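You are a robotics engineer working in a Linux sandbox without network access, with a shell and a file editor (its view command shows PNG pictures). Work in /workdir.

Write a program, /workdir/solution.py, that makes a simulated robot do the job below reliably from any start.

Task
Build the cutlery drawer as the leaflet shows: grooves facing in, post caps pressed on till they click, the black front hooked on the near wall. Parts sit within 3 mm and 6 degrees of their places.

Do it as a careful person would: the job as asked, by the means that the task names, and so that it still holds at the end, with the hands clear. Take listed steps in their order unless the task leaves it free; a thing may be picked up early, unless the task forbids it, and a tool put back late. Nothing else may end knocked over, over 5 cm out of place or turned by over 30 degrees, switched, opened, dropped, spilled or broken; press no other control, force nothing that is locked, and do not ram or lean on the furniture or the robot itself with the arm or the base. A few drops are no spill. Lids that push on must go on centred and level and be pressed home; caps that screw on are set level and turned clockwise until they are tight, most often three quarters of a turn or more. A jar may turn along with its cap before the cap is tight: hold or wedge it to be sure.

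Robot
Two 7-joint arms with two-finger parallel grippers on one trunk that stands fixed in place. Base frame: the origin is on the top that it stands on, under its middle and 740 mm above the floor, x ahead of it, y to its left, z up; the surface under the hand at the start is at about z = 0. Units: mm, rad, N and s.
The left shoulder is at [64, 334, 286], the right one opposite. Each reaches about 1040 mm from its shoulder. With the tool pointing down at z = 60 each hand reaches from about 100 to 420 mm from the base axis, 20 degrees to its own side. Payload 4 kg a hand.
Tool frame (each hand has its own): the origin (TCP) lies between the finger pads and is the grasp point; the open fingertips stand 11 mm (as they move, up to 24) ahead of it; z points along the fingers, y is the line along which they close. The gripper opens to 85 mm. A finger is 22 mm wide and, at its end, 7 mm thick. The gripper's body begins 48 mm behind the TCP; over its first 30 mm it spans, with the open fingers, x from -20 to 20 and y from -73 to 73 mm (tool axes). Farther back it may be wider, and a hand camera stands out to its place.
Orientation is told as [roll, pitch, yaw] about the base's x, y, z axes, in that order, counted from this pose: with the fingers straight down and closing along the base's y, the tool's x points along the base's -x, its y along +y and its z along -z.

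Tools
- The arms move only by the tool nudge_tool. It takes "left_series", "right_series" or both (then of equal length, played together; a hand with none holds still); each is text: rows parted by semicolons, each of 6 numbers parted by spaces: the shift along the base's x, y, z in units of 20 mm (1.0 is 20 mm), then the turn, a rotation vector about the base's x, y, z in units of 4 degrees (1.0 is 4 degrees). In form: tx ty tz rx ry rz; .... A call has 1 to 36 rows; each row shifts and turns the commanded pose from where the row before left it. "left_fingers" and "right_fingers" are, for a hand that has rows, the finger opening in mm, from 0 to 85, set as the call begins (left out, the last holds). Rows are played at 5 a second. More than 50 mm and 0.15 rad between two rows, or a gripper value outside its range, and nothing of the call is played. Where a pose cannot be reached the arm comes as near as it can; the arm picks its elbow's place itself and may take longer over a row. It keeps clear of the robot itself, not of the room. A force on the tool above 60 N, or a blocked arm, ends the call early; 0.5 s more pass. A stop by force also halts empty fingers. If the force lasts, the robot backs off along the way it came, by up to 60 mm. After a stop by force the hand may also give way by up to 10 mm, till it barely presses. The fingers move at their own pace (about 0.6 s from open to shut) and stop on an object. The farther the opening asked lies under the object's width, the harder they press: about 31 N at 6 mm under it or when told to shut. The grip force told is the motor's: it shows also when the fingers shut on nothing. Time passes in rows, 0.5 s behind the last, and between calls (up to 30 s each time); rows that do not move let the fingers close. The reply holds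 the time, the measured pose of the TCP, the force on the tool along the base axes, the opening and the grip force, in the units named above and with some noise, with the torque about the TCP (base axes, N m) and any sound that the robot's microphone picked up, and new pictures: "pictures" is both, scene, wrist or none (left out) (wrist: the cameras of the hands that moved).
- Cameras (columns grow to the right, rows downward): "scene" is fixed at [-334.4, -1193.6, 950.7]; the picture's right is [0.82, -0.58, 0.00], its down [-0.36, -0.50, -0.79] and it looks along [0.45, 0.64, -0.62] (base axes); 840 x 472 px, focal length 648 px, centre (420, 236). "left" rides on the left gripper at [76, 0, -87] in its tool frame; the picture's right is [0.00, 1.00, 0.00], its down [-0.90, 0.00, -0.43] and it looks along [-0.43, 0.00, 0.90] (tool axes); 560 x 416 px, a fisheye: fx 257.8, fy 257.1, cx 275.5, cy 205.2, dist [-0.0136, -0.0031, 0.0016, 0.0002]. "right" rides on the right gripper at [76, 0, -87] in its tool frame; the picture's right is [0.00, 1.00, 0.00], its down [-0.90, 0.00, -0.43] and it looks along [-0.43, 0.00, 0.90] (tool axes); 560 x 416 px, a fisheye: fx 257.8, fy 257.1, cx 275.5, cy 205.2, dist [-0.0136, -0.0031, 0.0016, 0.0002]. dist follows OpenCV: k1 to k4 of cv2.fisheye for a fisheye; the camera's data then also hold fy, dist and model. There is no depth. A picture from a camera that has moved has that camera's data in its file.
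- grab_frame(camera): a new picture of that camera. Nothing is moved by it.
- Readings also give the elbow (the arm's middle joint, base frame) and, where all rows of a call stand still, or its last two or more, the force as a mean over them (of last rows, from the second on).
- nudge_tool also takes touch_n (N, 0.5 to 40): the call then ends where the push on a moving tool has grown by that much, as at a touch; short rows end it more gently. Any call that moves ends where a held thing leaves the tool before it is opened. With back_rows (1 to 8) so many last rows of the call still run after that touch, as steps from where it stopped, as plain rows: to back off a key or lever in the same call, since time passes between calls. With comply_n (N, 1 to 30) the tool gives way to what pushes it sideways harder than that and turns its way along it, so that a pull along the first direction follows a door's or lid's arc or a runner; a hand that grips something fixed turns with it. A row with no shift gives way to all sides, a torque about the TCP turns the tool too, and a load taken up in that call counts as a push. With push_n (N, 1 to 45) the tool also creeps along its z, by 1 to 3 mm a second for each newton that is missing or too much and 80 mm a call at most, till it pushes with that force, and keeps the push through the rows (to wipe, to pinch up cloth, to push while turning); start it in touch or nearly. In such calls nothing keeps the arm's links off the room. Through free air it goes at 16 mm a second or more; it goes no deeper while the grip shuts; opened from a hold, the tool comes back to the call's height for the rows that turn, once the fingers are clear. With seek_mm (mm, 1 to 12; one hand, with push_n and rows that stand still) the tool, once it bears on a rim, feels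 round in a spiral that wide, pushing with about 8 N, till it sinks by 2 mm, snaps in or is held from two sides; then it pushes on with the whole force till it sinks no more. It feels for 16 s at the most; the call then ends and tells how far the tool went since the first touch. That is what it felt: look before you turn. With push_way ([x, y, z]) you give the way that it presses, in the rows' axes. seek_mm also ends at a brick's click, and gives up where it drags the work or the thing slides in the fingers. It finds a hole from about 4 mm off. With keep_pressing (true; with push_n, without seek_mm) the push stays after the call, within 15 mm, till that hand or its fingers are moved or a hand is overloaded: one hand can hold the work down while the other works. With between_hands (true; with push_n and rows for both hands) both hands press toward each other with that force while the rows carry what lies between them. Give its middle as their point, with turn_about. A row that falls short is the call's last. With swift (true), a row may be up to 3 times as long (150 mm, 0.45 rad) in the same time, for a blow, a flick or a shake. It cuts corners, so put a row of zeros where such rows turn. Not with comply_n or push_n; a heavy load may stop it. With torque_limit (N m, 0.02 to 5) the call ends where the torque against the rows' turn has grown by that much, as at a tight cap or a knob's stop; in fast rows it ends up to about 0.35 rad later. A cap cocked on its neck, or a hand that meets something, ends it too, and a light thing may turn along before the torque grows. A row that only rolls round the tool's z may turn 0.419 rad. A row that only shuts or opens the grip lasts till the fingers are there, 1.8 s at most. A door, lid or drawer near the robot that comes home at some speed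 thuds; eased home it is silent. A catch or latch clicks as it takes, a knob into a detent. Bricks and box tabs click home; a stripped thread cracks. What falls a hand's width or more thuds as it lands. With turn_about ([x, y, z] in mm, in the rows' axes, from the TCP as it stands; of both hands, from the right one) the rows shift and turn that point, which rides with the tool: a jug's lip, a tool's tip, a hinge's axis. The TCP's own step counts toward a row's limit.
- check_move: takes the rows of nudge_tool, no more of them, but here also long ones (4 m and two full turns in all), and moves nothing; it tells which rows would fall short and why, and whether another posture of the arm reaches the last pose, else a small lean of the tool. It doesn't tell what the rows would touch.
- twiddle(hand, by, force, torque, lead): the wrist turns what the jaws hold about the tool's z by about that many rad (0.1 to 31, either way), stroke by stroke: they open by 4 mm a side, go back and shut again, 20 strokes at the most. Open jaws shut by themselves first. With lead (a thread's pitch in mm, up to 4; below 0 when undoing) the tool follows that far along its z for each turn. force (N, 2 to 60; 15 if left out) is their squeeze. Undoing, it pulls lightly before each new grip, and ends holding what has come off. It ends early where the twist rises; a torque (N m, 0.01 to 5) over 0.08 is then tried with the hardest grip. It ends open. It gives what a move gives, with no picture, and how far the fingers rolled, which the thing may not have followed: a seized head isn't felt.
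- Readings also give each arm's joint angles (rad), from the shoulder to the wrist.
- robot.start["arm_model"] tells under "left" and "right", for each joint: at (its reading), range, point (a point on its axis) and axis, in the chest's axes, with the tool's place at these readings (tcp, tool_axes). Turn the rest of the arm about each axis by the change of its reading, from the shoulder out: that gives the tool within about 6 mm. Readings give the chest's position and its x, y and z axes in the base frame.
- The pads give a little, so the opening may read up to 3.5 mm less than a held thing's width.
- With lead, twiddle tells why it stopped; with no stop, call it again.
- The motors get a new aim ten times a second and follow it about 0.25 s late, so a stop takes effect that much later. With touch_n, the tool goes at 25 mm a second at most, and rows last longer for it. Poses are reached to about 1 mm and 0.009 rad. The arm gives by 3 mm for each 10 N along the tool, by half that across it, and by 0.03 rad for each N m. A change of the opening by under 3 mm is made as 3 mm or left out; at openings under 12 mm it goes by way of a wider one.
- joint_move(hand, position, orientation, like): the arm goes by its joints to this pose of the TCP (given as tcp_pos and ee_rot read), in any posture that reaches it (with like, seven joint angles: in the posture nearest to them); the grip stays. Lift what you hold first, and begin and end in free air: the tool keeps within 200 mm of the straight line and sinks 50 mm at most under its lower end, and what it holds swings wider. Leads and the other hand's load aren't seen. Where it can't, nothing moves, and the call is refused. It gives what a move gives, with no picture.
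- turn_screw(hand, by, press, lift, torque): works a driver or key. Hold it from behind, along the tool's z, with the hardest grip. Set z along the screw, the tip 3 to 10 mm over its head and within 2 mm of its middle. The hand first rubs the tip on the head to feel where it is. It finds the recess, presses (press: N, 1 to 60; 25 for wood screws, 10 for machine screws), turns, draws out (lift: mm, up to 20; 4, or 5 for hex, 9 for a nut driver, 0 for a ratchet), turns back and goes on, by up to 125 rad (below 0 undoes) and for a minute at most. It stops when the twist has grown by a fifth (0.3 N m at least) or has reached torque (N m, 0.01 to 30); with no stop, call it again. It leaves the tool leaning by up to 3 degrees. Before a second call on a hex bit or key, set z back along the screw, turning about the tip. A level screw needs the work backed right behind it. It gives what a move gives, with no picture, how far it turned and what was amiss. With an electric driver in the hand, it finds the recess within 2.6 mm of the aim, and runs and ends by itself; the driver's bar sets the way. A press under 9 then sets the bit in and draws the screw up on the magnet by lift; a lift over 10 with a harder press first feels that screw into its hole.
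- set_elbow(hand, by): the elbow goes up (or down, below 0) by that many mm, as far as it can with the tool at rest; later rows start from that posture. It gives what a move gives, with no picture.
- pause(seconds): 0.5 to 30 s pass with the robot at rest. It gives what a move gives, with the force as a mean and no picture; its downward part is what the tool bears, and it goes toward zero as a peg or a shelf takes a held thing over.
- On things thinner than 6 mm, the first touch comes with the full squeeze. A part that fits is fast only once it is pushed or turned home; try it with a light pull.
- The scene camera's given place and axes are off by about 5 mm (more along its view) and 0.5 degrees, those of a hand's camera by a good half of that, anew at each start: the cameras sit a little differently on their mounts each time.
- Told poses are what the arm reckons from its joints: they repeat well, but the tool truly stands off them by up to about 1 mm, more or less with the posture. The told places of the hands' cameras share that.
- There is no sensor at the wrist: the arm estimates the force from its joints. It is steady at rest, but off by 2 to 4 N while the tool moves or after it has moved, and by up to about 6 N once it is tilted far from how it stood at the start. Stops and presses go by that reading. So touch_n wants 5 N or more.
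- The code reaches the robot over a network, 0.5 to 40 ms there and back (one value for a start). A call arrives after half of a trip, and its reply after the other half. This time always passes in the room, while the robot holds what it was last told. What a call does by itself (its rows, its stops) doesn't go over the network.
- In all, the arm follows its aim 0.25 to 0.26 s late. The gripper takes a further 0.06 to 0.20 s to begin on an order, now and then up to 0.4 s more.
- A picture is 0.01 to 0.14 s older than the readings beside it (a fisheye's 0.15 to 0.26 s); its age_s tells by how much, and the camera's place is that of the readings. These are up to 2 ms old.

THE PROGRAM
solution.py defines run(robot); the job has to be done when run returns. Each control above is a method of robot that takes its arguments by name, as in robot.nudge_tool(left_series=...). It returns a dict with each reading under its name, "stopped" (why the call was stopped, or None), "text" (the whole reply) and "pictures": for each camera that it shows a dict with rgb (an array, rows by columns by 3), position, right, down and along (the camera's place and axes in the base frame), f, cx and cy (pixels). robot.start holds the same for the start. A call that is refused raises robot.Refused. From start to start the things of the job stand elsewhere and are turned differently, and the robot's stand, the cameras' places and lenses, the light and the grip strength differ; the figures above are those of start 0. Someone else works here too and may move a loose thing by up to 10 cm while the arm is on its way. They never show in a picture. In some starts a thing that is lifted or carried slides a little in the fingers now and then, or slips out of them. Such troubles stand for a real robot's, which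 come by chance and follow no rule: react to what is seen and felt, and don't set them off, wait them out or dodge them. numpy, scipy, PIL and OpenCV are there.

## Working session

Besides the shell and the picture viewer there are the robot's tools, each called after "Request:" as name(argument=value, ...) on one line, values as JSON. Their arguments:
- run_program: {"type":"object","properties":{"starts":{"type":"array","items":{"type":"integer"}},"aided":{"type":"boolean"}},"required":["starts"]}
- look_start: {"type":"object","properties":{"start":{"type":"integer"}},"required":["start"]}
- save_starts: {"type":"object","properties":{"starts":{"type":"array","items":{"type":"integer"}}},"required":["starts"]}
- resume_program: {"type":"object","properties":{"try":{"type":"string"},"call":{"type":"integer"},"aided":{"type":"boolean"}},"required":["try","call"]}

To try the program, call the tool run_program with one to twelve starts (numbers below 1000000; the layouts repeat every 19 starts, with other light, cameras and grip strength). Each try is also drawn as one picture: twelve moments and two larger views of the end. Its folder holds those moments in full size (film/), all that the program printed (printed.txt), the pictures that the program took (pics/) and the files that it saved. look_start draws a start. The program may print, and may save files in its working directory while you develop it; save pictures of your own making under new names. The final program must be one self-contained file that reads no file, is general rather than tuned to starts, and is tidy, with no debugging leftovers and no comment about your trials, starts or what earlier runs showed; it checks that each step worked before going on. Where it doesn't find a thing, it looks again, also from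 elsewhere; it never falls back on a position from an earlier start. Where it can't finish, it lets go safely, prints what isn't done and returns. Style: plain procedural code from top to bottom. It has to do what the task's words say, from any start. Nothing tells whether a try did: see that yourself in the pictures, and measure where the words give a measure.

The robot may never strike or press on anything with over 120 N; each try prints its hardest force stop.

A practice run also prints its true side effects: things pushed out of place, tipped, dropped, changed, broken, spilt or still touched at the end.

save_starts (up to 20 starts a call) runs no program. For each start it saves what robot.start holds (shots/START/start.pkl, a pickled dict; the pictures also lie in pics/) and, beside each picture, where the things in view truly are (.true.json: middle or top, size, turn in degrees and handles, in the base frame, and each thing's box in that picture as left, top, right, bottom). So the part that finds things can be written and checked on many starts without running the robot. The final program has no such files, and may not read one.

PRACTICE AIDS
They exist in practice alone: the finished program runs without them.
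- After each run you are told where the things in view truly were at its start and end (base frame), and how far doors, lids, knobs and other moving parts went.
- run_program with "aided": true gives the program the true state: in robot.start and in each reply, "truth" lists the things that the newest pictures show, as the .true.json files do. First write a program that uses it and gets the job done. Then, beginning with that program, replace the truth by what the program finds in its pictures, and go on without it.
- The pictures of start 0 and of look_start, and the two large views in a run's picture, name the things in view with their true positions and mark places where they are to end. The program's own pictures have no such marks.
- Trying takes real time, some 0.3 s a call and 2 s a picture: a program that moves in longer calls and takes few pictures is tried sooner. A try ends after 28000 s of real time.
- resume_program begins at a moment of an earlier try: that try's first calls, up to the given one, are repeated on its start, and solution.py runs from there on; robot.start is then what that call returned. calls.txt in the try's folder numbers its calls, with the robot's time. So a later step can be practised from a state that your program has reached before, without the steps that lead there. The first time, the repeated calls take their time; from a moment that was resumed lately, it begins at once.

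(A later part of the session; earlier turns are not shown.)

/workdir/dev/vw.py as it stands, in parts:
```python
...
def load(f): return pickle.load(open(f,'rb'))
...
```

```bash
cd /workdir; cat src/70_run.py; ls runs | tail -30; grep -n -i "unw" runs/022_start9[2369]*/printed.txt | cut -c1-600
```

```text
# ---------------------------------------------------------------- the whole job

def put_aside(load):
    """Sets the load down at a free place away from where it was taken."""
    rest = pose(*-load.origin[:3, 3]) @ load.origin
    places = [(cost, at) for cost, at in free_places(load.form, rest) if np.linalg.norm((at - load.origin)[:2, 3]) > 100]
    at = place_for(load, places, lambda part: True)
    if at is None:
        raise Trouble("there is no place to put the %s down" % load.form.name)
    set_down(load, at)
    cell.astray.append(Part(load.form, at, 1.0))


def free_hands():
    """Puts down what is held, or notes where it was lost, and lifts both hands clear."""
    load = cell.load
    for put_down in (put_back, put_back, put_aside):
        if cell.load and holds(load):
            with suppress(Trouble):
                put_down(load)
    if cell.load and holds(load):
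        raise Trouble("the %s cannot be put down" % load.form.name)
    if cell.load:
        cell.astray.append(Part(load.form, measured(load.hand) @ load.held))
        trace("LOST", np.round(middle_of(cell.astray[-1])))
        let_go(load)
    for hand in HANDS:
        if measured(hand)[2, 3] < 130:
            glide(hand, at_height(measured(hand), 130), 12)
            anchor(hand)


def recover(form, trouble, attempt):
    """After a step that did not work out: frees the hands, and finds and stands up what has gone astray."""
    free_hands()
    if isinstance(trouble, Lost):
        maps = colour_maps(form, search_bench(attempt))
        find = likely_poses(form, maps, cell.drawer[:3, 3] - (100, 0, 0), (250, 600), cell.searched)[0]
        if find.score > 0.42 or len(in_stock(form)) < len(free_seats(form)):
            cell.astray.append(find)
            cell.searched.append(middle_of(find))
    for _ in range(8):
        if cell.astray:
            retrieve()
    if cell.astray:
        raise Trouble("the %s cannot be stood up" % cell.astray[-1].form.name)


def fit_part(form):
    """Fits one part of this form, trying again where a step fails."""
    trouble, count = None, len(free_seats(form))
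    for attempt in range(12):
        try:
            recover(form, trouble, attempt)
            if len(free_seats(form)) < count:  # it was found in its seat
                return
            load = approach(form)
            pick_up(load)
            goal = take_aim(load)
            if not (press_on(load, goal) if form is CAP else lower(load, goal, 1 + 0.15 * min(attempt, 4))):
                raise Trouble("the %s does not go into its place" % form.name)
            let_go(load, 0, 40)
            if not seated(load.hand, form, load.seat):
                cell.astray.append(Part(form, goal, 1.0))
                raise Trouble("the %s is not seen in its place" % form.name)
            cell.built.append((form, load.seat))
            return
        except Trouble as error:
            trace("TROUBLE", error)
            trouble = error
    raise trouble


def run(robot):
    wake(robot)
    try:
        survey()
        for form in SEATS:
            while free_seats(form):
                fit_part(form)
    except Trouble as trouble:
        print("Not done:", trouble)
        print("Not built in:", ", ".join(form.name for form in SEATS for _ in free_seats(form)))
    for step in [free_hands] + [lambda hand=hand: park(hand) for hand in HANDS]:
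        try:
            step()
        except Trouble as trouble:
            print("Not done:", trouble)
019_start73
019_start74
019_start75
019_start76
019_start77
020_start78
020_start79
020_start80
020_start81
020_start82
020_start83
020_start84
020_start85
020_start86
020_start87
020_start88
020_start89
021_start83
022_start100
022_start102
022_start90
022_start91
022_start92
022_start93
022_start94
022_start95
022_start96
022_start97
022_start98
022_start99
```

```bash
cd /workdir; ls runs/022_start96; cat dev/rec.py; grep -n -i "unw" runs/022_start9[2369]/log.txt runs/022_start9[2369]/*/log.txt 2>/dev/null | cut -c1-700
```

```text
calls.txt
film
film.png
log.txt
pics
printed.txt
s00.pkl
s01.pkl
s02.pkl
s03.pkl
s04.pkl
s05.pkl
s06.pkl
s07.pkl
s08.pkl
s09.pkl
s10.pkl
s11.pkl
s12.pkl
s13.pkl
s14.pkl
solution.py
v001.pkl
v002.pkl
v003.pkl
v004.pkl
v005.pkl
v006.pkl
v007.pkl
v008.pkl
v009.pkl
v010.pkl
v011.pkl
v012.pkl
v013.pkl
v014.pkl
v015.pkl
v016.pkl
v017.pkl
v018.pkl
v019.pkl
v020.pkl
v021.pkl
v022.pkl
v023.pkl
v024.pkl
v025.pkl
v026.pkl
v027.pkl
v028.pkl
v029.pkl
v030.pkl
v031.pkl
v032.pkl
v033.pkl
v034.pkl
v035.pkl
v036.pkl
v037.pkl
v038.pkl
v039.pkl
v040.pkl
v041.pkl
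v042.pkl
v043.pkl
v044.pkl
v045.pkl
v046.pkl
v047.pkl
v048.pkl
v049.pkl
v050.pkl
v051.pkl
v052.pkl
v053.pkl
v054.pkl
v055.pkl
v056.pkl
v057.pkl
v058.pkl
v059.pkl
v060.pkl
v061.pkl
v062.pkl
v063.pkl
v064.pkl
v065.pkl
v066.pkl
v067.pkl
v068.pkl
v069.pkl
v070.pkl
v071.pkl
v072.pkl
v073.pkl
v074.pkl
v075.pkl
v076.pkl
v077.pkl


# ======== development harness (not part of the final program) ========
import pickle as _pk, time as _tm, os as _os, re as _re, sys as _sys
_make_view = make_view
_N = [0]
def _load():
    l = getattr(cell, 'load', None)
    return l and {**vars(l), 'form': FORMS.index(l.form), 'part': l.part.at}
def _state():
    return dict(mount=dict(cell.mount), drawer=cell.drawer, white=dict(getattr(cell, 'white', {})), aim=dict(cell.aim), parked=dict(cell.parked),
                built=[(FORMS.index(f), l) for f, l in getattr(cell, 'built', [])], loose=[(FORMS.index(p.form), p.at) for p in getattr(cell, 'loose', [])],
                slots=[(FORMS.index(p.form), p.at) for p in cell.slots], astray2=[(FORMS.index(p.form), p.at) for p in cell.astray], leaflets=cell.leaflets, drawer_for=dict(cell.drawer_for), shoulder=cell.shoulder, twist_sign=cell.twist_sign, load=_load())
_TN = {'long wall': 'long drawer wall', 'short wall': 'short drawer wall', 'long divider': 'long divider', 'cross divider': 'cross divider', 'bin': 'drawer bin', 'post cap': 'post cap', 'front': 'hook-on drawer front'}
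def make_view(hand, picture, tool, width):
    _N[0] += 1
    ok, png = cv2.imencode('.png', np.asarray(picture['rgb']))
    f = _sys._getframe(2)
    if f.f_back.f_code.co_name == 'look_about': f = f.f_back.f_back
    truth = cell.reading.get('truth')
    _pk.dump(dict(hand=hand, picture={**{k: v for k, v in picture.items() if k != 'rgb'}, 'png': png}, tool=tool, width=width,
                  mount=cell.mount[hand], drawer=cell.drawer, tag=f.f_code.co_name, t=cell.reading['time_s'], state=_state(), truth=truth), open('v%03d.pkl' % _N[0], 'wb'))
    note_ = ''
    l = getattr(cell, 'load', None)
    if truth and l:
        c = apply(tool @ l.held, (0, 0, l.form.size[2] / 2))
        near = [t for t in truth if t.get('name') == _TN[l.form.name] and 'centre' in t]
        if near:
            t = min(near, key=lambda t: np.linalg.norm(np.array(t['centre']) - c))
            note_ = 'true-est %s tilt %s foot %s' % (np.round((np.array(t['centre']) - c) @ (tool @ l.held)[:3, :3], 1), t.get('tilt'), t.get('foot_top_z'))
    log('  view', _N[0], f.f_code.co_name, note_)
    v = _make_view(hand, picture, tool, width); v.n = _N[0]
    return v
_LOG = open('log.txt', 'w')
def log(*a): print(*a, file=_LOG); _LOG.flush()
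def trace(*a): log('#', *[round(float(x), 2) if isinstance(x, (float, np.floating)) else x for x in a])
np.set_printoptions(suppress=True, linewidth=200)
_play = play
def play(hand, poses, fingers=None, **options):
    want = poses[-1]
    r = _play(hand, poses, fingers, **options)
    m = measured(hand); R = cell.reading
    extra = [l for l in R['text'].split('\n') if l.strip() and not l.startswith(('left', 'right', 'time', 'chest', 'truth'))]
    log('  %5.1f' % R['time_s'], hand[0], len(poses), 'to', np.round(want[:3, 3], 1), 'err', np.round(m[:3, 3] - want[:3, 3], 1), np.round(unpose(m @ np.linalg.inv(want))[3:] / DEG, 1),
        'F', R[hand + '_ft_force'], 'M', R[hand + '_moment'], 'w', R[hand + '_width'], 'E', int(np.linalg.norm(np.array(R[hand + '_elbow']) - posture(hand, m)[0])), 'J', *np.round(R[hand + '_joint angles'], 1), options or '', [e.split('; the commanded')[0][:200] for e in extra[:6]] or '')
    return r
_fit_part = fit_part
def fit_part(form):
    log('=====', len(cell.built), form.name, cell.reading['time_s'], 'cpu', round(_tm.process_time()))
    _pk.dump(_state(), open('s%02d.pkl' % len(cell.built), 'wb'))
    return _fit_part(form)
_locate = locate
def locate(lost):
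    form, place = lost.form, middle_of(lost)
    try:
        part = _locate(lost); place = middle_of(part)
    finally:
        near = [t for t in cell.reading.get('truth') or [] if t.get('name') == _TN[form.name] and 'centre' in t]
        for t in sorted(near, key=lambda t: np.linalg.norm(np.array(t['centre'])[:2] - place[:2]))[:1]:
            trace('truly', t['centre'], 'tilt', t.get('tilt'), 'yaw', t.get('yaw'), t.get('foot_top_z'))
    return part
runs/022_start92/log.txt:635:# unwind [1.662, -0.253, 2.601, 1.531, 0.138, 1.396, -0.272] [-1.01  0.25  0.    1.3   0.    1.6  -0.19]
runs/022_start92/log.txt:636:# unwound [-1.138, 0.243, -0.168, 1.508, 0.047, 1.398, -0.23] time_s: 955.9
runs/022_start93/log.txt:223:# unwind [1.635, -0.253, 2.574, 1.534, 0.133, 1.396, -0.265] [-1.01  0.25  0.    1.3   0.    1.6  -0.18]
runs/022_start93/log.txt:224:# unwound [-1.15, 0.243, -0.173, 1.51, 0.038, 1.4, -0.22] time_s: 303.9
runs/022_start96/log.txt:435:# unwind [1.613, -0.258, 2.545, 1.531, 0.145, 1.398, -0.278] [-1.02  0.25  0.    1.3   0.    1.6  -0.18]
runs/022_start96/log.txt:436:# unwound [1.613, -0.258, 2.545, 1.531, 0.145, 1.398, -0.278] time_s: 637.8
runs/022_start96/log.txt:455:# unwind [1.639, -0.251, 2.573, 1.538, 0.141, 1.391, -0.278] [-1.01  0.25  0.    1.3   0.    1.6  -0.19]
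runs/022_start96/log.txt:456:# unwound [1.639, -0.251, 2.573, 1.538, 0.141, 1.391, -0.278] time_s: 656.1
runs/022_start96/log.txt:478:# unwind [1.641, -0.25, 2.594, 1.534, 0.122, 1.393, -0.257] [-1.02  0.25  0.    1.3   0.    1.6  -0.18]
runs/022_start96/log.txt:479:# unwound [-1.152, 0.234, -0.162, 1.517, 0.03, 1.389, -0.211] time_s: 683.6
runs/022_start99/log.txt:440:# unwind [1.637, -0.26, 2.571, 1.525, 0.138, 1.403, -0.271] [-1.01  0.25  0.    1.3   0.    1.6  -0.18]
runs/022_start99/log.txt:441:# unwound [-1.147, 0.241, -0.178, 1.511, 0.045, 1.396, -0.232] time_s: 660.2
```

```bash
cd /workdir; sed -n 405,482p runs/022_start96/log.txt | cut -c1-260; grep -n -i "joint_move" runs/022_start96/calls.txt | cut -c1-400
```

```text
# pushed [0.1 1.2] -9.28
  595.5 l 2 to [346.  202.1 120.4] err [-0.3 -0.6 -0.3] [ 0.1 -0.  -0.3] F [0.1, -1.2, 0.4] M [0.3, 0.22, 0.02] w 55.4 E 20 J 0.3 0.3 -0.1 2.2 0.1 0.6 -0.5 {'touch_n': 12} 
  606.1 l 48 to [346.  202.1 108.4] err [-0.3 -0.1  0.5] [ 0.  -0.2  0.1] F [-0.1, 0.3, -0.4] M [-0.05, -0.01, 0.12] w 55.4 E 19 J 0.3 0.3 -0.1 2.2 0.1 0.6 -0.5  
# pushed [-0.2  1.5] -8.98
  608.1 l 7 to [346.  202.1  78.4] err [-0.7  0.7  0. ] [ 0.  -0.1  0.1] F [-0.4, -0.8, -0.4] M [0.11, -0.06, 0.01] w 55.4 E 19 J 0.3 0.4 -0.1 2.3 0.1 0.5 -0.5 {'touch_n': 12} 
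  609.5 l 4 to [346.  202.1  70.9] err [-0.3  0.2  5.3] [ 0.  -0.1  0.1] F [0.2, 0.0, 1.6] M [-0.12, 0.13, 0.08] w 55.4 E 20 J 0.3 0.4 -0.1 2.3 0.1 0.5 -0.5 {'touch_n': 10} ['stopped in row 4 (left hand): the force on the tool changed by as much as was asked']
# lowered 0 0.32 False
  611.0 l 3 to [345.7 202.3  76.2] err [0. 0. 0.] [ 0.  0. -0.] F [0.1, -0.1, 0.7] M [-0.09, 0.03, 0.1] w 71.0 E 20 J 0.3 0.4 -0.1 2.3 0.1 0.5 -0.5  
  612.2 l 3 to [345.7 202.3 116.2] err [-0.3 -0.1 -0.5] [-0.1 -0.1 -0. ] F [0.2, -0.9, -0.4] M [0.1, 0.09, -0.02] w 71.0 E 19 J 0.3 0.3 -0.1 2.2 0.1 0.6 -0.5  
  613.5 l 4 to [321.3 133.  200. ] err [-0.1 -0.  -0.1] [-0.  -0.1  0. ] F [0.1, -0.6, -0.9] M [0.09, 0.03, -0.07] w 85.0 E 17 J 0.5 0.2 -0.2 2.0 0.0 0.9 -0.7  
  view 58 look_over 
# drawer [-0.  -0.1 -0.1] [0.   0.   0.01] 1639 0.87 [-1.  -0.4 -0.5 -0.5  0.2 -0.  -0.2 -0.2]
# built [ 0.1  0.5 -1.1] [-0.01 -1.06 -0.07] 110 0.99
===== 9 bin 614.2 cpu 33
  616.7 l 7 to [298.1 404.  265. ] err [-0.3  0.2  0.1] [-0.4  0.2 -0.2] F [-0.9, -0.4, -1.2] M [-0.09, -0.1, 0.02] w 85.0 E 16 J -0.0 -0.1 0.3 2.1 0.0 1.1 -0.3  
  618.6 l 7 to [274.9 674.9 330. ] err [-0.4  1.  -0.2] [-0.3  0.3 -0.3] F [0.4, -1.7, -0.1] M [0.19, 0.01, 0.01] w 85.0 E 51 J -0.5 0.3 0.7 1.5 -0.2 1.4 0.0  
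# elbow [103.  95.  32.]
  622.0 r 6 to [ 357.9 -459.1  235.7] err [-0.8  0.9 -0.2] [-0.2  0.2  0.1] F [-0.1, 0.2, 1.2] M [0.07, -0.21, 0.1] w 71.4 E 45 J 1.8 -0.2 2.2 2.0 0.2 1.1 -1.1  
  623.9 r 6 to [ 440.8 -243.1  142. ] err [-0.5 -0.2 -0.4] [-0.1  0.  -0.2] F [0.4, -0.9, 1.1] M [0.15, -0.07, 0.1] w 71.4 E 101 J 2.8 -0.5 2.4 2.0 0.5 0.9 -2.2  
  view 59 approach 
# near 0.55 0.97
# pre bin right [ 440.27 -243.05   -0.2     0.      0.      1.57] [ -0.     0.   -63.67  -0.     0.    -3.14] 55.0
  625.7 r 1 to [ 440.3 -243.   123.5] err [-0.8 -0.2  0.1] [-0. -0.  0.] F [2.0, 0.6, 1.1] M [-0.02, 0.18, 0.15] w 71.4 E 104 J 2.8 -0.5 2.4 2.0 0.5 0.8 -2.2  
  626.8 r 2 to [ 440.3 -243.    79.5] err [-0.8 -0.2 -0.3] [-0.1  0.   0. ] F [0.1, -0.3, 1.4] M [0.07, -0.14, 0.07] w 71.4 E 117 J 2.8 -0.6 2.4 2.0 0.6 0.7 -2.4  
  628.3 r 5 to [ 440.3 -243.    63.5] err [ 0.2 -0.2  0.1] [-0.  -0.1  0. ] F [1.3, -0.9, 1.3] M [0.14, -0.03, 0.16] w 71.4 E 116 J 2.8 -0.7 2.5 2.0 0.7 0.7 -2.4 {'touch_n': 7} 
  630.3 r 3 to [ 440.3 -243.    63.5] err [ 0.4 -0.4  0.2] [-0.1 -0.1  0. ] F [1.2, -0.8, 1.7] M [0.16, -0.04, 0.17] w 55.0 E 116 J 2.8 -0.7 2.5 2.0 0.7 0.7 -2.4  
  632.0 r 6 to [ 440.3 -243.   163.5] err [-0.4 -0.4  0.7] [-0.  -0.1  0. ] F [2.0, 0.1, -1.3] M [0.02, 0.16, 0.02] w 55.0 E 113 J 2.7 -0.5 2.3 1.9 0.5 0.9 -2.2  
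# elbow [-33. 107.  20.]
  635.7 r 7 to [ 357.6 -459.1  251. ] err [-0.2 -0.8  0.1] [ 0.2  0.  -0.1] F [2.0, 2.4, -1.3] M [-0.28, 0.19, 0.06] w 55.0 E 8 J 2.2 -0.1 2.6 2.0 0.1 1.1 -1.0  
  637.8 r 6 to [ 274.9 -675.1  330. ] err [-0.7 -0.5  0.5] [ 0.1 -0.1  0. ] F [1.0, -0.5, 1.3] M [0.19, 0.08, 0.04] w 55.0 E 36 J 1.6 -0.3 2.5 1.5 0.1 1.4 -0.3  
# unwind [1.613, -0.258, 2.545, 1.531, 0.145, 1.398, -0.278] [-1.02  0.25  0.    1.3   0.    1.6  -0.18]
# unwound [1.613, -0.258, 2.545, 1.531, 0.145, 1.398, -0.278] time_s: 637.8
left_tcp_pos: [275.4, 675.0, 329.8]
left_ee_rot: [0.0, -0.002, -1.946]
left_ft_force: [0.0, -0.7, -0.3]
left_moment: [0.22, 0.03, 0.13]
left_width: 85.0
left_grasp_force: 0.0
left_joint angles: [-0.49, 0.26, 0.695, 1.532, -0.169, 1.41, 0.002]
left_elbow: [156.0, 389.0, 691.0]
right_tcp
  640.7 r 8 to [ 335.2 -365.8  270.2] err [ 0.8 -0.8  1. ] [ 0.   0.2 -0.2] F [0.7, -0.6, 0.3] M [0.11, 0.0, 0.0] w 55.0 E 48 J 1.9 0.1 2.2 2.0 -0.1 1.2 -0.4  
  642.9 r 7 to [388.6 -94.7 217.4] err [ 0.5 -0.3  0.4] [ 0.2 -0.  -0. ] F [0.2, -0.2, 0.7] M [0.01, -0.19, 0.04] w 55.0 E 131 J 3.0 -0.5 2.1 1.8 0.5 1.1 -1.4  
# elbow [-87.  95.  27.]
  645.4 r 7 to [434.4 137.6 165.9] err [ -32.7 -168.9   38.9] [  0.2  -0.  -14.3] F [1.3, -0.4, -0.3] M [0.07, 0.08, 0.18] w 55.0 E 279 J 3.1 -1.0 1.6 1.7 1.0 1.5 -1.8  
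  649.1 r 5 to [390.1 -90.2 204.8] err [0.3 0.9 0.2] [ 0. -0.  0.] F [1.9, 1.1, 1.3] M [-0.2, 0.21, 0.11] w 55.0 E 298 J 2.9 -0.9 1.5 1.8 0.9 1.5 -1.8 {'touch_n': 8} 
# TROUBLE the right hand did not get there (it fell short)
# elbow [-211.  158.  140.]
  653.5 r 8 to [ 328.7 -402.1  271.6] err [-0.5 -0.2 -0.2] [-0.2  0.1 -0.2] F [1.5, 0.8, -0.3] M [-0.09, 0.04, 0.03] w 55.0 E 41 J 1.9 0.1 2.3 2.0 -0.1 1.2 -0.3  
  656.1 r 7 to [ 274.9 -675.1  330. ] err [ 0.3  0.7 -0.6] [-0.2  0.2 -0. ] F [0.7, 1.5, -0.8] M [-0.24, 0.03, 0.15] w 55.0 E 33 J 1.6 -0.3 2.6 1.5 0.1 1.4 -0.3  
# unwind [1.639, -0.251, 2.573, 1.538, 0.141, 1.391, -0.278] [-1.01  0.25  0.    1.3   0.    1.6  -0.19]
# unwound [1.639, -0.251, 2.573, 1.538, 0.141, 1.391, -0.278] time_s: 656.1
left_tcp_pos: [275.3, 675.1, 330.0]
left_ee_rot: [0.0, -0.002, -1.946]
left_ft_force: [0.0, -0.2, 0.4]
left_moment: [0.05, 0.01, 0.08]
left_width: 85.0
left_grasp_force: 0.1
left_joint angles: [-0.492, 0.26, 0.695, 1.532, -0.169, 1.41, 0.002]
left_elbow: [156.0, 389.0, 691.0]
right_tcp
  658.7 r 6 to [ 358.  -458.9  259. ] err [-1.1 -1.3  0.2] [ 0.3 -0.3 -0.2] F [2.4, 0.5, -1.0] M [-0.09, 0.16, 0.1] w 55.0 E 16 J 2.0 -0.1 2.4 1.9 0.1 1.1 -1.0  
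  660.4 r 6 to [ 440.7 -243.4  188.7] err [-0.4 -1.3  0.1] [ 0.1 -0.3  0.1] F [-1.3, -1.3, 0.3] M [0.13, -0.33, 0.07] w 55.0 E 80 J 2.7 -0.4 2.4 1.9 0.3 1.0 -2.1  
  661.9 r 4 to [ 440.7 -243.4  113.7] err [-1.  -0.6  0.5] [ 0.2 -0.2  0. ] F [1.4, 1.7, 0.8] M [-0.24, -0.03, 0.16] w 55.0 E 103 J 2.8 -0.6 2.4 2.0 0.5 0.8 -2.3  
  664.4 r 10 to [ 440.7 -243.4   66.2] err [-0.8 -0.5  0.2] [ 0.3 -0.2 -0. ] F [2.8, -0.2, 0.9] M [0.1, 0.16, 0.14] w 55.0 E 115 J 2.8 -0.7 2.5 2.0 0.7 0.7 -2.4 {'touch_n': 12} 
  665.9 r 4 to [ 440.7 -243.4   58.7] err [-0.1 -0.9  4.8] [ 0.2 -0.1 -0.1] F [1.1, 0.6, 3.9] M [-0.1, 0.15, 0.13] w 55.0 E 116 J 2.8 -0.7 2.5 2.0 0.7 0.7 -2.4 {'touch_n': 10} ['stopped in row 4 (right hand): the force on the tool changed by as much as was ask
# set down -0.2
  668.2 r 3 to [ 440.6 -244.3   63.5] err [-0.8  0.7  0.1] [0. 0. 0.] F [1.4, 0.1, 1.8] M [0.0, 0.1, 0.12] w 71.0 E 115 J 2.8 -0.7 2.5 2.0 0.7 0.7 -2.4  
  669.5 r 4 to [ 440.5 -244.4  108.5] err [-0.3  1.2 -0.6] [-0.  -0.1  0.1] F [1.5, 0.4, -1.4] M [-0.09, 0.07, 0.12] w 71.0 E 117 J 2.8 -0.6 2.4 2.0 0.6 0.8 -2.3  
  670.5 r 2 to [ 440.2 -243.2  130. ] err [-0.4  0.  -0.5] [-0.  -0.  -0.1] F [1.6, -0.2, -1.3] M [0.04, 0.04, 0.03] w 71.0 E 116 J 2.7 -0.5 2.3 2.0 0.5 0.8 -2.3  
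# elbow [-33. 110.  21.]
  674.0 r 6 to [ 357.5 -459.1  229.9] err [-0.  -0.2  0.4] [-0.2 -0.1 -0. ] F [1.0, 1.4, -0.6] M [-0.08, 0.01, 0.09] w 71.0 E 23 J 2.0 -0.1 2.4 2.0 0.1 1.0 -1.0  
  675.8 r 6 to [ 274.9 -675.1  330. ] err [-1.9  0.   0.8] [ 0.2 -0.5 -0.1] F [1.6, 0.5, 1.2] M [0.02, 0.05, 0.1] w 71.0 E 30 J 1.6 -0.2 2.6 1.5 0.1 1.4 -0.3  
# unwind [1.641, -0.25, 2.594, 1.534, 0.122, 1.393, -0.257] [-1.02  0.25  0.    1.3   0.    1.6  -0.18]
# unwound [-1.152, 0.234, -0.162, 1.517, 0.03, 1.389, -0.211] time_s: 683.6
left_tcp_pos: [275.3, 675.1, 329.9]
left_ee_rot: [0.0, -0.002, -1.946]
left_ft_force: [-0.3, -0.6, 0.0]
345:345 683.6 s joint_move
```

```bash
cd /workdir; for s in 92 93 96 99; do echo == $s; grep -E "^ +[0-9.]+ r |elbow|unwind" runs/022_start$s/log.txt | grep -v "^left\|^right" | sed -E 's/err .* w / w /' | awk '{print}' | grep -n -B6 -m1 -E "J (1\.[5-9]|2\.[0-9]) " | cut -c1-150; done
```

```text
== 92
81-  855.6 r 3 to [299.9 295.8 109.6]  w 23.1 E 43 J 1.3 0.9 0.3 1.1 -0.3 1.0 0.3 {'touch_n': 7} 
82-  859.1 r 5 to [299.9 295.8 109.6]  w 23.1 E 42 J 1.3 0.9 0.3 1.1 -0.3 1.0 0.3 {'push_n': 36, 'push_way': [0, 0, -1], 'seek_mm': 5} ['the right too
83-  860.5 r 3 to [298.6 295.9  95.8]  w 40.3 E 42 J 1.3 0.9 0.3 1.1 -0.3 1.0 0.3  
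84-  861.6 r 3 to [298.6 295.9 135.8]  w 40.3 E 41 J 1.3 0.9 0.3 1.1 -0.3 1.0 0.3  
85-  862.9 r 3 to [365.2 273.7 200. ]  w 85.3 E 20 J 1.2 1.0 0.3 0.5 -0.3 1.6 0.3  
86-  866.1 r 6 to [262.8 257.2 156.2]  w 45.1 E 51 J 1.4 0.9 0.4 0.9 -0.4 1.4 -0.4  
87:  867.9 r 6 to [177.4 243.5  97.3]  w 45.1 E 77 J 1.5 0.9 0.5 1.2 -0.6 1.2 -0.9  
== 93
22-# elbow [-42.  74.  11.]
23-# elbow [23. 65.  8.]
24-# elbow [-82. -45.  16.]
25-# elbow [31. 77. 10.]
26-# elbow [37. 70.  8.]
27-# elbow [98. 90. 28.]
28:  278.4 r 8 to [ 302.  -391.4  256.8]  w 28.5 E 100 J 1.7 0.2 2.2 2.1 -0.2 1.2 0.5  
== 96
20-# elbow [-47. -83.  14.]
21-# elbow [-42. -81.  12.]
22-# elbow [ 39. 110.  12.]
23-# elbow [-95. -51.  22.]
24-# elbow [-47.  94.  18.]
25-# elbow [103.  95.  32.]
26:  622.0 r 6 to [ 357.9 -459.1  235.7]  w 71.4 E 45 J 1.8 -0.2 2.2 2.0 0.2 1.1 -1.1  
== 99
22-# elbow [-51. 102.  22.]
23-# elbow [-54. -44.  11.]
24-# elbow [ 25. -98.  10.]
25-# elbow [103. 100.  33.]
26-  641.3 r 6 to [ 239.9 -431.6  289.8]  w 85.3 E 185 J 1.4 0.4 2.4 2.1 -0.3 1.4 -0.1  
27-# elbow [-127. -132.   31.]
28:  645.1 r 6 to [ 204.2 -188.6  250. ]  w 85.3 E 329 J 2.2 0.7 2.3 2.2 -0.5 1.5 -0.9  
```

```bash
cd /workdir; diff src_020/40_arms.py src/40_arms.py; ls runs/021_start83; cat dev/t_block.py
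```

```text
7a8
> SHORT = "it fell short"
45c46
<     if not (252 < span < 727 and 0.25 < bend < 1.9 and beyond < 470):
---
>     if not (252 < span < 727 and 0.2 < bend < 1.9 and beyond < 470):
60c61,63
<     costs = (285 - span) / 30, (span - 600) / 100, (abs(twist) - 2.3) * 3, (160 - from_mast) / 25, (beyond - 300) / 100
---
>     from_other = np.linalg.norm((wrist - cell.shoulder[HANDS[hand == "left"]])[:2])
>     costs = ((285 - span) / 30, (span - 600) / 100, (0.3 - bend) * 8, (abs(twist) - 2.3) * 3,
>              (160 - from_mast) / 25, (170 - from_other) / 20, (beyond - 300) / 100)
135a139,143
> def short_of(hand, tool):
>     miss = unpose(between(tool, measured(hand)))
>     return np.linalg.norm(miss[:3]) > 4 or np.linalg.norm(miss[3:]) > 0.04
> 
> 
156c164,165
<         stopped = command("nudge_tool", **options)["stopped"]
---
>         reply = command("nudge_tool", **options)
>         stopped = reply["stopped"] or ("out of reach" in reply["text"] and short_of(hand, way[-1]) and SHORT)
183c192
<     return pose(*(cell.shoulder[hand][:2] + (290, 290 * side)), HIGH, rz=side) @ DOWN
---
>     return pose(*(cell.shoulder[hand][:2] + (215, 345 * side)), HIGH, rz=1.2 * side) @ DOWN
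236c245,246
<         miss = unpose(between(stretch[-1], measured(hand)))
---
>         if stopped == SHORT:  # a step towards its own side gives the arm room again
>             glide(hand, pose(*60 * unit((park_pose(hand) - cell.aim[hand])[:2, 3])) @ cell.aim[hand], 12, touch_n=8)
238c248
<             break
---
>             raise Trouble("the %s hand did not get there (%s)" % (hand, stopped))
240,241c250,251
<     if stopped or np.linalg.norm(miss[:3]) > 5 or np.linalg.norm(miss[3:]) > 0.04:
<         raise Trouble("the %s hand did not get there (%s)" % (hand, stopped or "it fell short"))
---
>     if np.linalg.norm((tool - measured(hand))[:3, 3]) > 5:
>         raise Trouble("the %s hand did not get there" % hand)
calls.txt
film
film.png
log.txt
pics
printed.txt
solution.py
def run(robot):
    wake(robot)
    cell.parked = dict.fromkeys(HANDS, False)
    travel('right', pose(340,-280,200)@DOWN)
    park('right', alone=False); park('left')
    print(cell.reading['right_joint angles'], cell.reading['right_elbow'])
    T = pose(186.3,-336.6,96, rz=-0.26*0)@DOWN
    for yaw in (0.26, -0.26):
        T = pose(186.3,-336.6,96, rz=yaw)@DOWN
        try:
            travel('left', T, fingers=40)
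            glide('left', at_height(T,45))
            for z in (127, 160):
                glide('left', at_height(T,z)); print(z, cell.reading['text'][:900], cell.reading['stopped'])
            glide('left', pose(10,60)@measured('left'), 12, touch_n=8); print(cell.reading['text'][:700])
            anchor('left'); park('left')
        except Trouble as e:
            print(e, cell.reading['text'][:900])
```

```bash
cd /workdir; for s in 92 93 96 99; do echo == $s; grep -E "^ +[0-9.]+ r |elbow|unwind" runs/022_start$s/log.txt | grep -v "^left\|^right" | sed -E 's/err .* w / w /' | cut -c1-110 | grep -B2 -A2 -E "r [0-9]+ to \[ *274.9" | head -30; done; grep -h "^# elbow" runs/020_*/log.txt | wc -l;  grep -h "^# elbow" runs/022_*/log.txt | wc -l; grep -c unwind runs/02[0]_*/log.txt runs/019*/log.txt
```

```text
== 92
# elbow [ 54. -41.  14.]
   47.1 r 11 to [ 331.4 -262.9  275.2]  w 85.3 E 9 J 0.5 -0.0 0.3 2.0 0.0 1.2 -1.6  
   50.4 r 10 to [ 274.9 -675.   330. ]  w 85.3 E 76 J -0.3 0.3 0.9 1.5 -0.2 1.4 0.1  
# elbow [-44. -70.  10.]
# elbow [-44. -74.  11.]
--
  738.1 r 8 to [ 365.4 -126.   247.2]  w 84.8 E 16 J 0.5 0.2 -0.2 1.8 0.0 1.1 -0.6  
  740.8 r 7 to [ 320.1 -400.5  288.6]  w 84.8 E 12 J 0.0 -0.1 0.3 2.0 0.0 1.2 -0.3  
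  742.7 r 7 to [ 274.9 -675.   330. ]  w 84.8 E 49 J -0.5 0.3 0.7 1.5 -0.2 1.4 -0.0  
# elbow [-81. -39.  12.]
  788.9 r 11 to [ 232.  -233.2  213.4]  w 44.7 E 17 J 0.1 -0.1 -0.3 2.3 -0.1 1.0 -1.4  
--
  896.7 r 3 to [313.2 111.5 200. ]  w 84.8 E 55 J 1.3 0.6 0.4 1.5 -0.3 1.2 -1.4  
  900.3 r 10 to [ 294.1 -281.7  265. ]  w 84.8 E 62 J 1.1 -0.2 0.7 2.1 0.1 1.2 -1.3  
  903.6 r 10 to [ 274.9 -675.   330. ]  w 84.8 E 174 J 1.2 -0.5 1.7 1.5 0.5 1.5 -0.7  
# elbow [116. 121.  47.]
  948.1 r 1 to [ 274.9 -675.   330. ]  w 84.8 E 31 J 1.7 -0.3 2.6 1.5 0.1 1.4 -0.3  
# unwind [1.662, -0.253, 2.601, 1.531, 0.138, 1.396, -0.272] [-1.01  0.25  0.    1.3   0.    1.6  -0.19]
== 93
== 96
   45.2 r 8 to [ 347.5 -119.6  256.8]  w 85.0 E 25 J 1.0 0.2 0.5 1.9 -0.1 1.1 -2.0  
   47.3 r 7 to [ 311.2 -397.3  293.4]  w 85.0 E 65 J 0.8 -0.2 0.9 2.0 0.1 1.3 -1.3  
   49.4 r 7 to [ 274.9 -675.1  330. ]  w 85.0 E 143 J 1.2 -0.5 1.8 1.5 0.5 1.5 -0.6  
# elbow [-42. -65.   9.]
# elbow [-40. -66.   9.]
--
# elbow [-33. 107.  20.]
  635.7 r 7 to [ 357.6 -459.1  251. ]  w 55.0 E 8 J 2.2 -0.1 2.6 2.0 0.1 1.1 -1.0  
  637.8 r 6 to [ 274.9 -675.1  330. ]  w 55.0 E 36 J 1.6 -0.3 2.5 1.5 0.1 1.4 -0.3  
# unwind [1.613, -0.258, 2.545, 1.531, 0.145, 1.398, -0.278] [-1.02  0.25  0.    1.3   0.    1.6  -0.18]
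  640.7 r 8 to [ 335.2 -365.8  270.2]  w 55.0 E 48 J 1.9 0.1 2.2 2.0 -0.1 1.2 -0.4  
--
# elbow [-211.  158.  140.]
  653.5 r 8 to [ 328.7 -402.1  271.6]  w 55.0 E 41 J 1.9 0.1 2.3 2.0 -0.1 1.2 -0.3  
  656.1 r 7 to [ 274.9 -675.1  330. ]  w 55.0 E 33 J 1.6 -0.3 2.6 1.5 0.1 1.4 -0.3  
# unwind [1.639, -0.251, 2.573, 1.538, 0.141, 1.391, -0.278] [-1.01  0.25  0.    1.3   0.    1.6  -0.19]
  658.7 r 6 to [ 358.  -458.9  259. ]  w 55.0 E 16 J 2.0 -0.1 2.4 1.9 0.1 1.1 -1.0  
--
# elbow [-33. 110.  21.]
  674.0 r 6 to [ 357.5 -459.1  229.9]  w 71.0 E 23 J 2.0 -0.1 2.4 2.0 0.1 1.0 -1.0  
  675.8 r 6 to [ 274.9 -675.1  330. ]  w 71.0 E 30 J 1.6 -0.2 2.6 1.5 0.1 1.4 -0.3  
# unwind [1.641, -0.25, 2.594, 1.534, 0.122, 1.393, -0.257] [-1.02  0.25  0.    1.3   0.    1.6  -0.18]
  686.1 r 6 to [ 356.6 -459.   236.1]  w 71.0 E 21 J -0.7 0.1 -0.3 2.0 0.0 1.0 -1.0  
--
  752.0 r 8 to [ 365.1 -123.8  247.1]  w 85.0 E 22 J 0.4 0.2 -0.2 1.8 0.1 1.1 -0.6  
  754.0 r 7 to [ 320.  -399.5  288.6]  w 85.0 E 10 J -0.1 -0.1 0.2 2.0 0.0 1.2 -0.3  
  756.7 r 7 to [ 274.9 -675.1  330. ]  w 85.0 E 43 J -0.5 0.3 0.6 1.5 -0.1 1.4 -0.0  
  800.1 r 8 to [ 256.  -352.8  249. ]  w 45.2 E 9 J -0.1 -0.2 0.0 2.2 0.0 1.1 -1.0  
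  802.0 r 7 to [238.4 -71.1 178.6]  w 45.2 E 52 J 0.5 0.2 -0.6 2.1 0.2 0.8 -2.3  
--
== 99
186
227
runs/020_start78/log.txt:0
runs/020_start79/log.txt:0
runs/020_start80/log.txt:0
runs/020_start81/log.txt:1
runs/020_start82/log.txt:0
runs/020_start83/log.txt:0
runs/020_start84/log.txt:0
runs/020_start85/log.txt:0
runs/020_start86/log.txt:0
runs/020_start87/log.txt:0
runs/020_start88/log.txt:0
runs/020_start89/log.txt:0
runs/019_start66/log.txt:1
runs/019_start67/log.txt:0
runs/019_start68/log.txt:0
runs/019_start69/log.txt:0
runs/019_start70/log.txt:0
runs/019_start71/log.txt:1
runs/019_start72/log.txt:0
runs/019_start73/log.txt:0
runs/019_start74/log.txt:2
runs/019_start75/log.txt:1
runs/019_start76/log.txt:0
runs/019_start77/log.txt:0
```

```bash
cd /workdir; ls shots | head -40; python - <<'E'
import json,glob
seen={}
for f in sorted(glob.glob('shots/*/pics/*scene.true.json')):
    d=json.load(open(f))
    L=d if isinstance(d,list) else d.get('things',d)
    for t in L:
        n=t.get('name','')
        if not any(k in n for k in ('drawer','divider','cap')):
            seen.setdefault(n,[]).append((f.split('/')[1],t.get('centre',t.get('top')),t.get('size')))
for n,v in seen.items():
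    print(n,len(v)); 
    for x in v[:20]: print('   ',x)
E
```

```text
0
1
10
11
12
13
14
15
16
17
18
2
3
4
5
6
7
8
9
side sprayer 4
    ('12', [473.0, 800.0, 73.0], [34.0, 38.0, 134.0])
    ('14', [473.0, 800.0, 73.0], [34.0, 38.0, 134.0])
    ('17', [473.0, 800.0, 73.0], [34.0, 38.0, 134.0])
    ('4', [473.0, 800.0, 73.0], [34.0, 38.0, 134.0])
carton leaflet 1
    ('15', [576.0, -515.0, 133.0], [420.0, 193.0, 265.0])
```

```bash
cd /workdir; for s in 91 98; do echo == $s; grep -m1 -B14 -A3 "TROUBLE" runs/022_start$s/log.txt | cut -c1-250; done; grep -h "^# pushed" runs/02[02]_*/log.txt | wc -l
```

```text
== 91
# held False [0.   0.08 0.  ]
# shift [0.9 1.  0.6]
# drawer [ 0.1 -0.   0. ] [-0.   -0.    0.03] 411 0.91 []
  139.9 r 1 to [ 421.3 -282.   155.5] err [0.1 0.4 0.6] [ 0.   0.1 -0.3] F [0.4, -0.5, 0.2] M [0.15, 0.13, 0.02] w 10.0 E 30 J -0.0 0.3 -0.2 2.0 0.1 0.8 1.3  
  143.5 r 15 to [ 421.3 -282.   125.7] err [-0.5  1.   4.7] [ 0.   0.1 -0.3] F [-0.1, 1.4, 3.0] M [0.06, 0.09, 0.17] w 10.0 E 32 J -0.0 0.4 -0.2 2.0 0.1 0.7 1.3 {'touch_n': 8} ['stopped in row 15 (right hand): the force on the tool changed by as much
# sag 0.21
  144.6 r 3 to [ 421.3 -282.   142.4] err [ 0.4 -0.4 -0. ] [0.  0.1 0.2] F [-0.2, -1.4, -0.7] M [0.34, 0.13, 0.02] w 10.0 E 32 J -0.0 0.4 -0.2 2.0 0.1 0.8 1.3  
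# held False [ 0.   -0.01  0.  ]
# shift [ 0.1  0.  -0.3]
  145.8 r 3 to [ 430.3 -282.   137.9] err [0.3 0.  0.1] [0.  0.1 0.2] F [-1.7, -0.8, 0.6] M [0.22, -0.1, 0.08] w 10.0 E 33 J -0.0 0.4 -0.2 2.0 0.1 0.8 1.3 {'touch_n': 12} 
  161.3 r 69 to [ 430.3 -282.   120.9] err [ 0.6 -1.2  1.5] [-0.1 -0.1  0.3] F [-2.5, 5.4, 2.2] M [-0.19, -0.16, 0.13] w 10.0 E 34 J -0.0 0.4 -0.2 2.0 0.1 0.7 1.3  
# pushed [-0.8  6.2] -8.52
  163.1 r 10 to [ 430.3 -280.5   73.4] err [ 0.6 -1.6 29.8] [0.1 0.  0.2] F [-1.4, 3.4, 1.4] M [0.08, 0.09, 0.18] w 10.0 E 36 J -0.0 0.5 -0.2 2.0 0.2 0.7 1.3 {'touch_n': 12} ['stopped in row 6 (right hand): the force on the tool changed by as much as
# lowered 0 32.28 False
# TROUBLE the long wall does not go into its place
  165.4 r 9 to [ 430.9 -282.1  145.4] err [ 0.1 -1.9  0.5] [-0.1 -0.2  0.1] F [-1.1, -1.8, 0.5] M [0.28, -0.05, -0.01] w 10.0 E 34 J -0.1 0.4 -0.2 2.0 0.1 0.8 1.3 {'touch_n': 8} 
  167.2 r 6 to [ 360.7 -103.5  177. ] err [-0.4 -2.1 -0.1] [-0.   0.1  0.1] F [0.6, 0.5, -0.7] M [0.07, 0.03, 0.03] w 10.0 E 42 J 0.4 0.3 -0.3 1.9 0.1 0.9 0.8  
  168.7 r 5 to [290.4  75.1 187.5] err [ 0.9 -3.  -0.1] [-0.  0.  0.] F [0.9, -1.1, 2.8] M [0.23, 0.19, 0.02] w 10.0 E 56 J 0.8 0.5 -0.4 1.6 0.2 1.0 0.4  
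== 98
# held False [0.   1.15 0.  ]
# shift [0.8 0.7 0.6]
# drawer [ 0.3 -0.6  0.1] [ 0.01  0.   -0.11] 607 0.84 [-0.8 -0.4]
  205.7 l 1 to [ 260.  -278.6  155.9] err [-0.2 -0.2 -0.5] [ 0.2 -0.1  0.2] F [0.2, 1.4, -2.1] M [-0.3, 0.0, 0.09] w 9.9 E 59 J 1.1 1.0 -0.4 0.9 0.4 1.4 0.1  
  209.5 l 15 to [ 260.  -278.6  126.2] err [ 0.1 -0.9  4.8] [ 0.2 -0.1  0.2] F [2.7, 0.4, 0.9] M [-0.36, 0.22, 0.13] w 9.9 E 61 J 1.1 1.0 -0.4 0.9 0.4 1.3 0.1 {'touch_n': 8} ['stopped in row 15 (left hand): the force on the tool changed by as much as
# sag 0.25
  210.6 l 3 to [ 260.  -278.6  143. ] err [-0.1 -0.  -0.1] [ 0.2 -0.1 -0.3] F [1.6, 1.1, -0.9] M [-0.34, 0.18, -0.17] w 9.9 E 59 J 1.1 1.0 -0.4 0.9 0.4 1.3 0.1  
# held False [0.   0.01 0.  ]
# shift [ 0.  -0.  -0.2]
  211.9 l 3 to [ 251.  -278.6  138.1] err [ 0.1  0.4 -0.1] [-0.1  0.2 -0.3] F [1.6, 0.4, -1.7] M [-0.19, 0.15, 0.12] w 9.9 E 62 J 1.1 1.0 -0.4 0.9 0.4 1.3 0.1 {'touch_n': 12} 
  226.8 l 69 to [ 251.  -278.6  121.1] err [-0.6  0.3  1.8] [-0.1 -0.1 -0.2] F [2.5, -4.0, 2.1] M [-0.11, 0.28, 0.07] w 9.9 E 61 J 1.1 1.0 -0.4 0.9 0.4 1.3 0.1  
# pushed [ 0.9 -4.4] -8.22
  228.6 l 10 to [ 251.  -279.9   73.6] err [-1.1 -0.1 33.4] [-0.1 -0.3 -0.2] F [2.1, -0.5, 1.4] M [-0.09, 0.22, 0.05] w 9.9 E 62 J 1.1 1.0 -0.4 1.0 0.4 1.2 0.1 {'touch_n': 12} ['stopped in row 6 (left hand): the force on the tool changed by as much a
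# lowered 0 35.88 False
# TROUBLE the long wall does not go into its place
  230.7 l 8 to [ 249.9 -280.   146. ] err [ 0.5 -0.3  1.6] [-0.3  0.   0.1] F [0.3, -1.5, -1.0] M [0.04, 0.04, -0.1] w 9.9 E 59 J 1.1 1.0 -0.4 0.9 0.3 1.3 0.1 {'touch_n': 8} 
  233.0 l 9 to [ 279.9 -176.6  173.9] err [ 0.3 -0.3  0.7] [-0.2 -0.1 -0.1] F [1.1, 1.4, -1.4] M [-0.42, 0.09, -0.01] w 9.9 E 36 J 1.0 0.7 -0.2 1.3 0.1 1.2 -0.7  
  235.3 l 9 to [313.6 -60.4 181.4] err [-0.6 -0.5  0.8] [-0.2 -0.3  0.2] F [0.6, -0.8, 0.0] M [-0.05, -0.09, -0.08] w 9.9 E 5 J 1.0 0.5 0.1 1.6 -0.0 1.0 -1.5  
381
```

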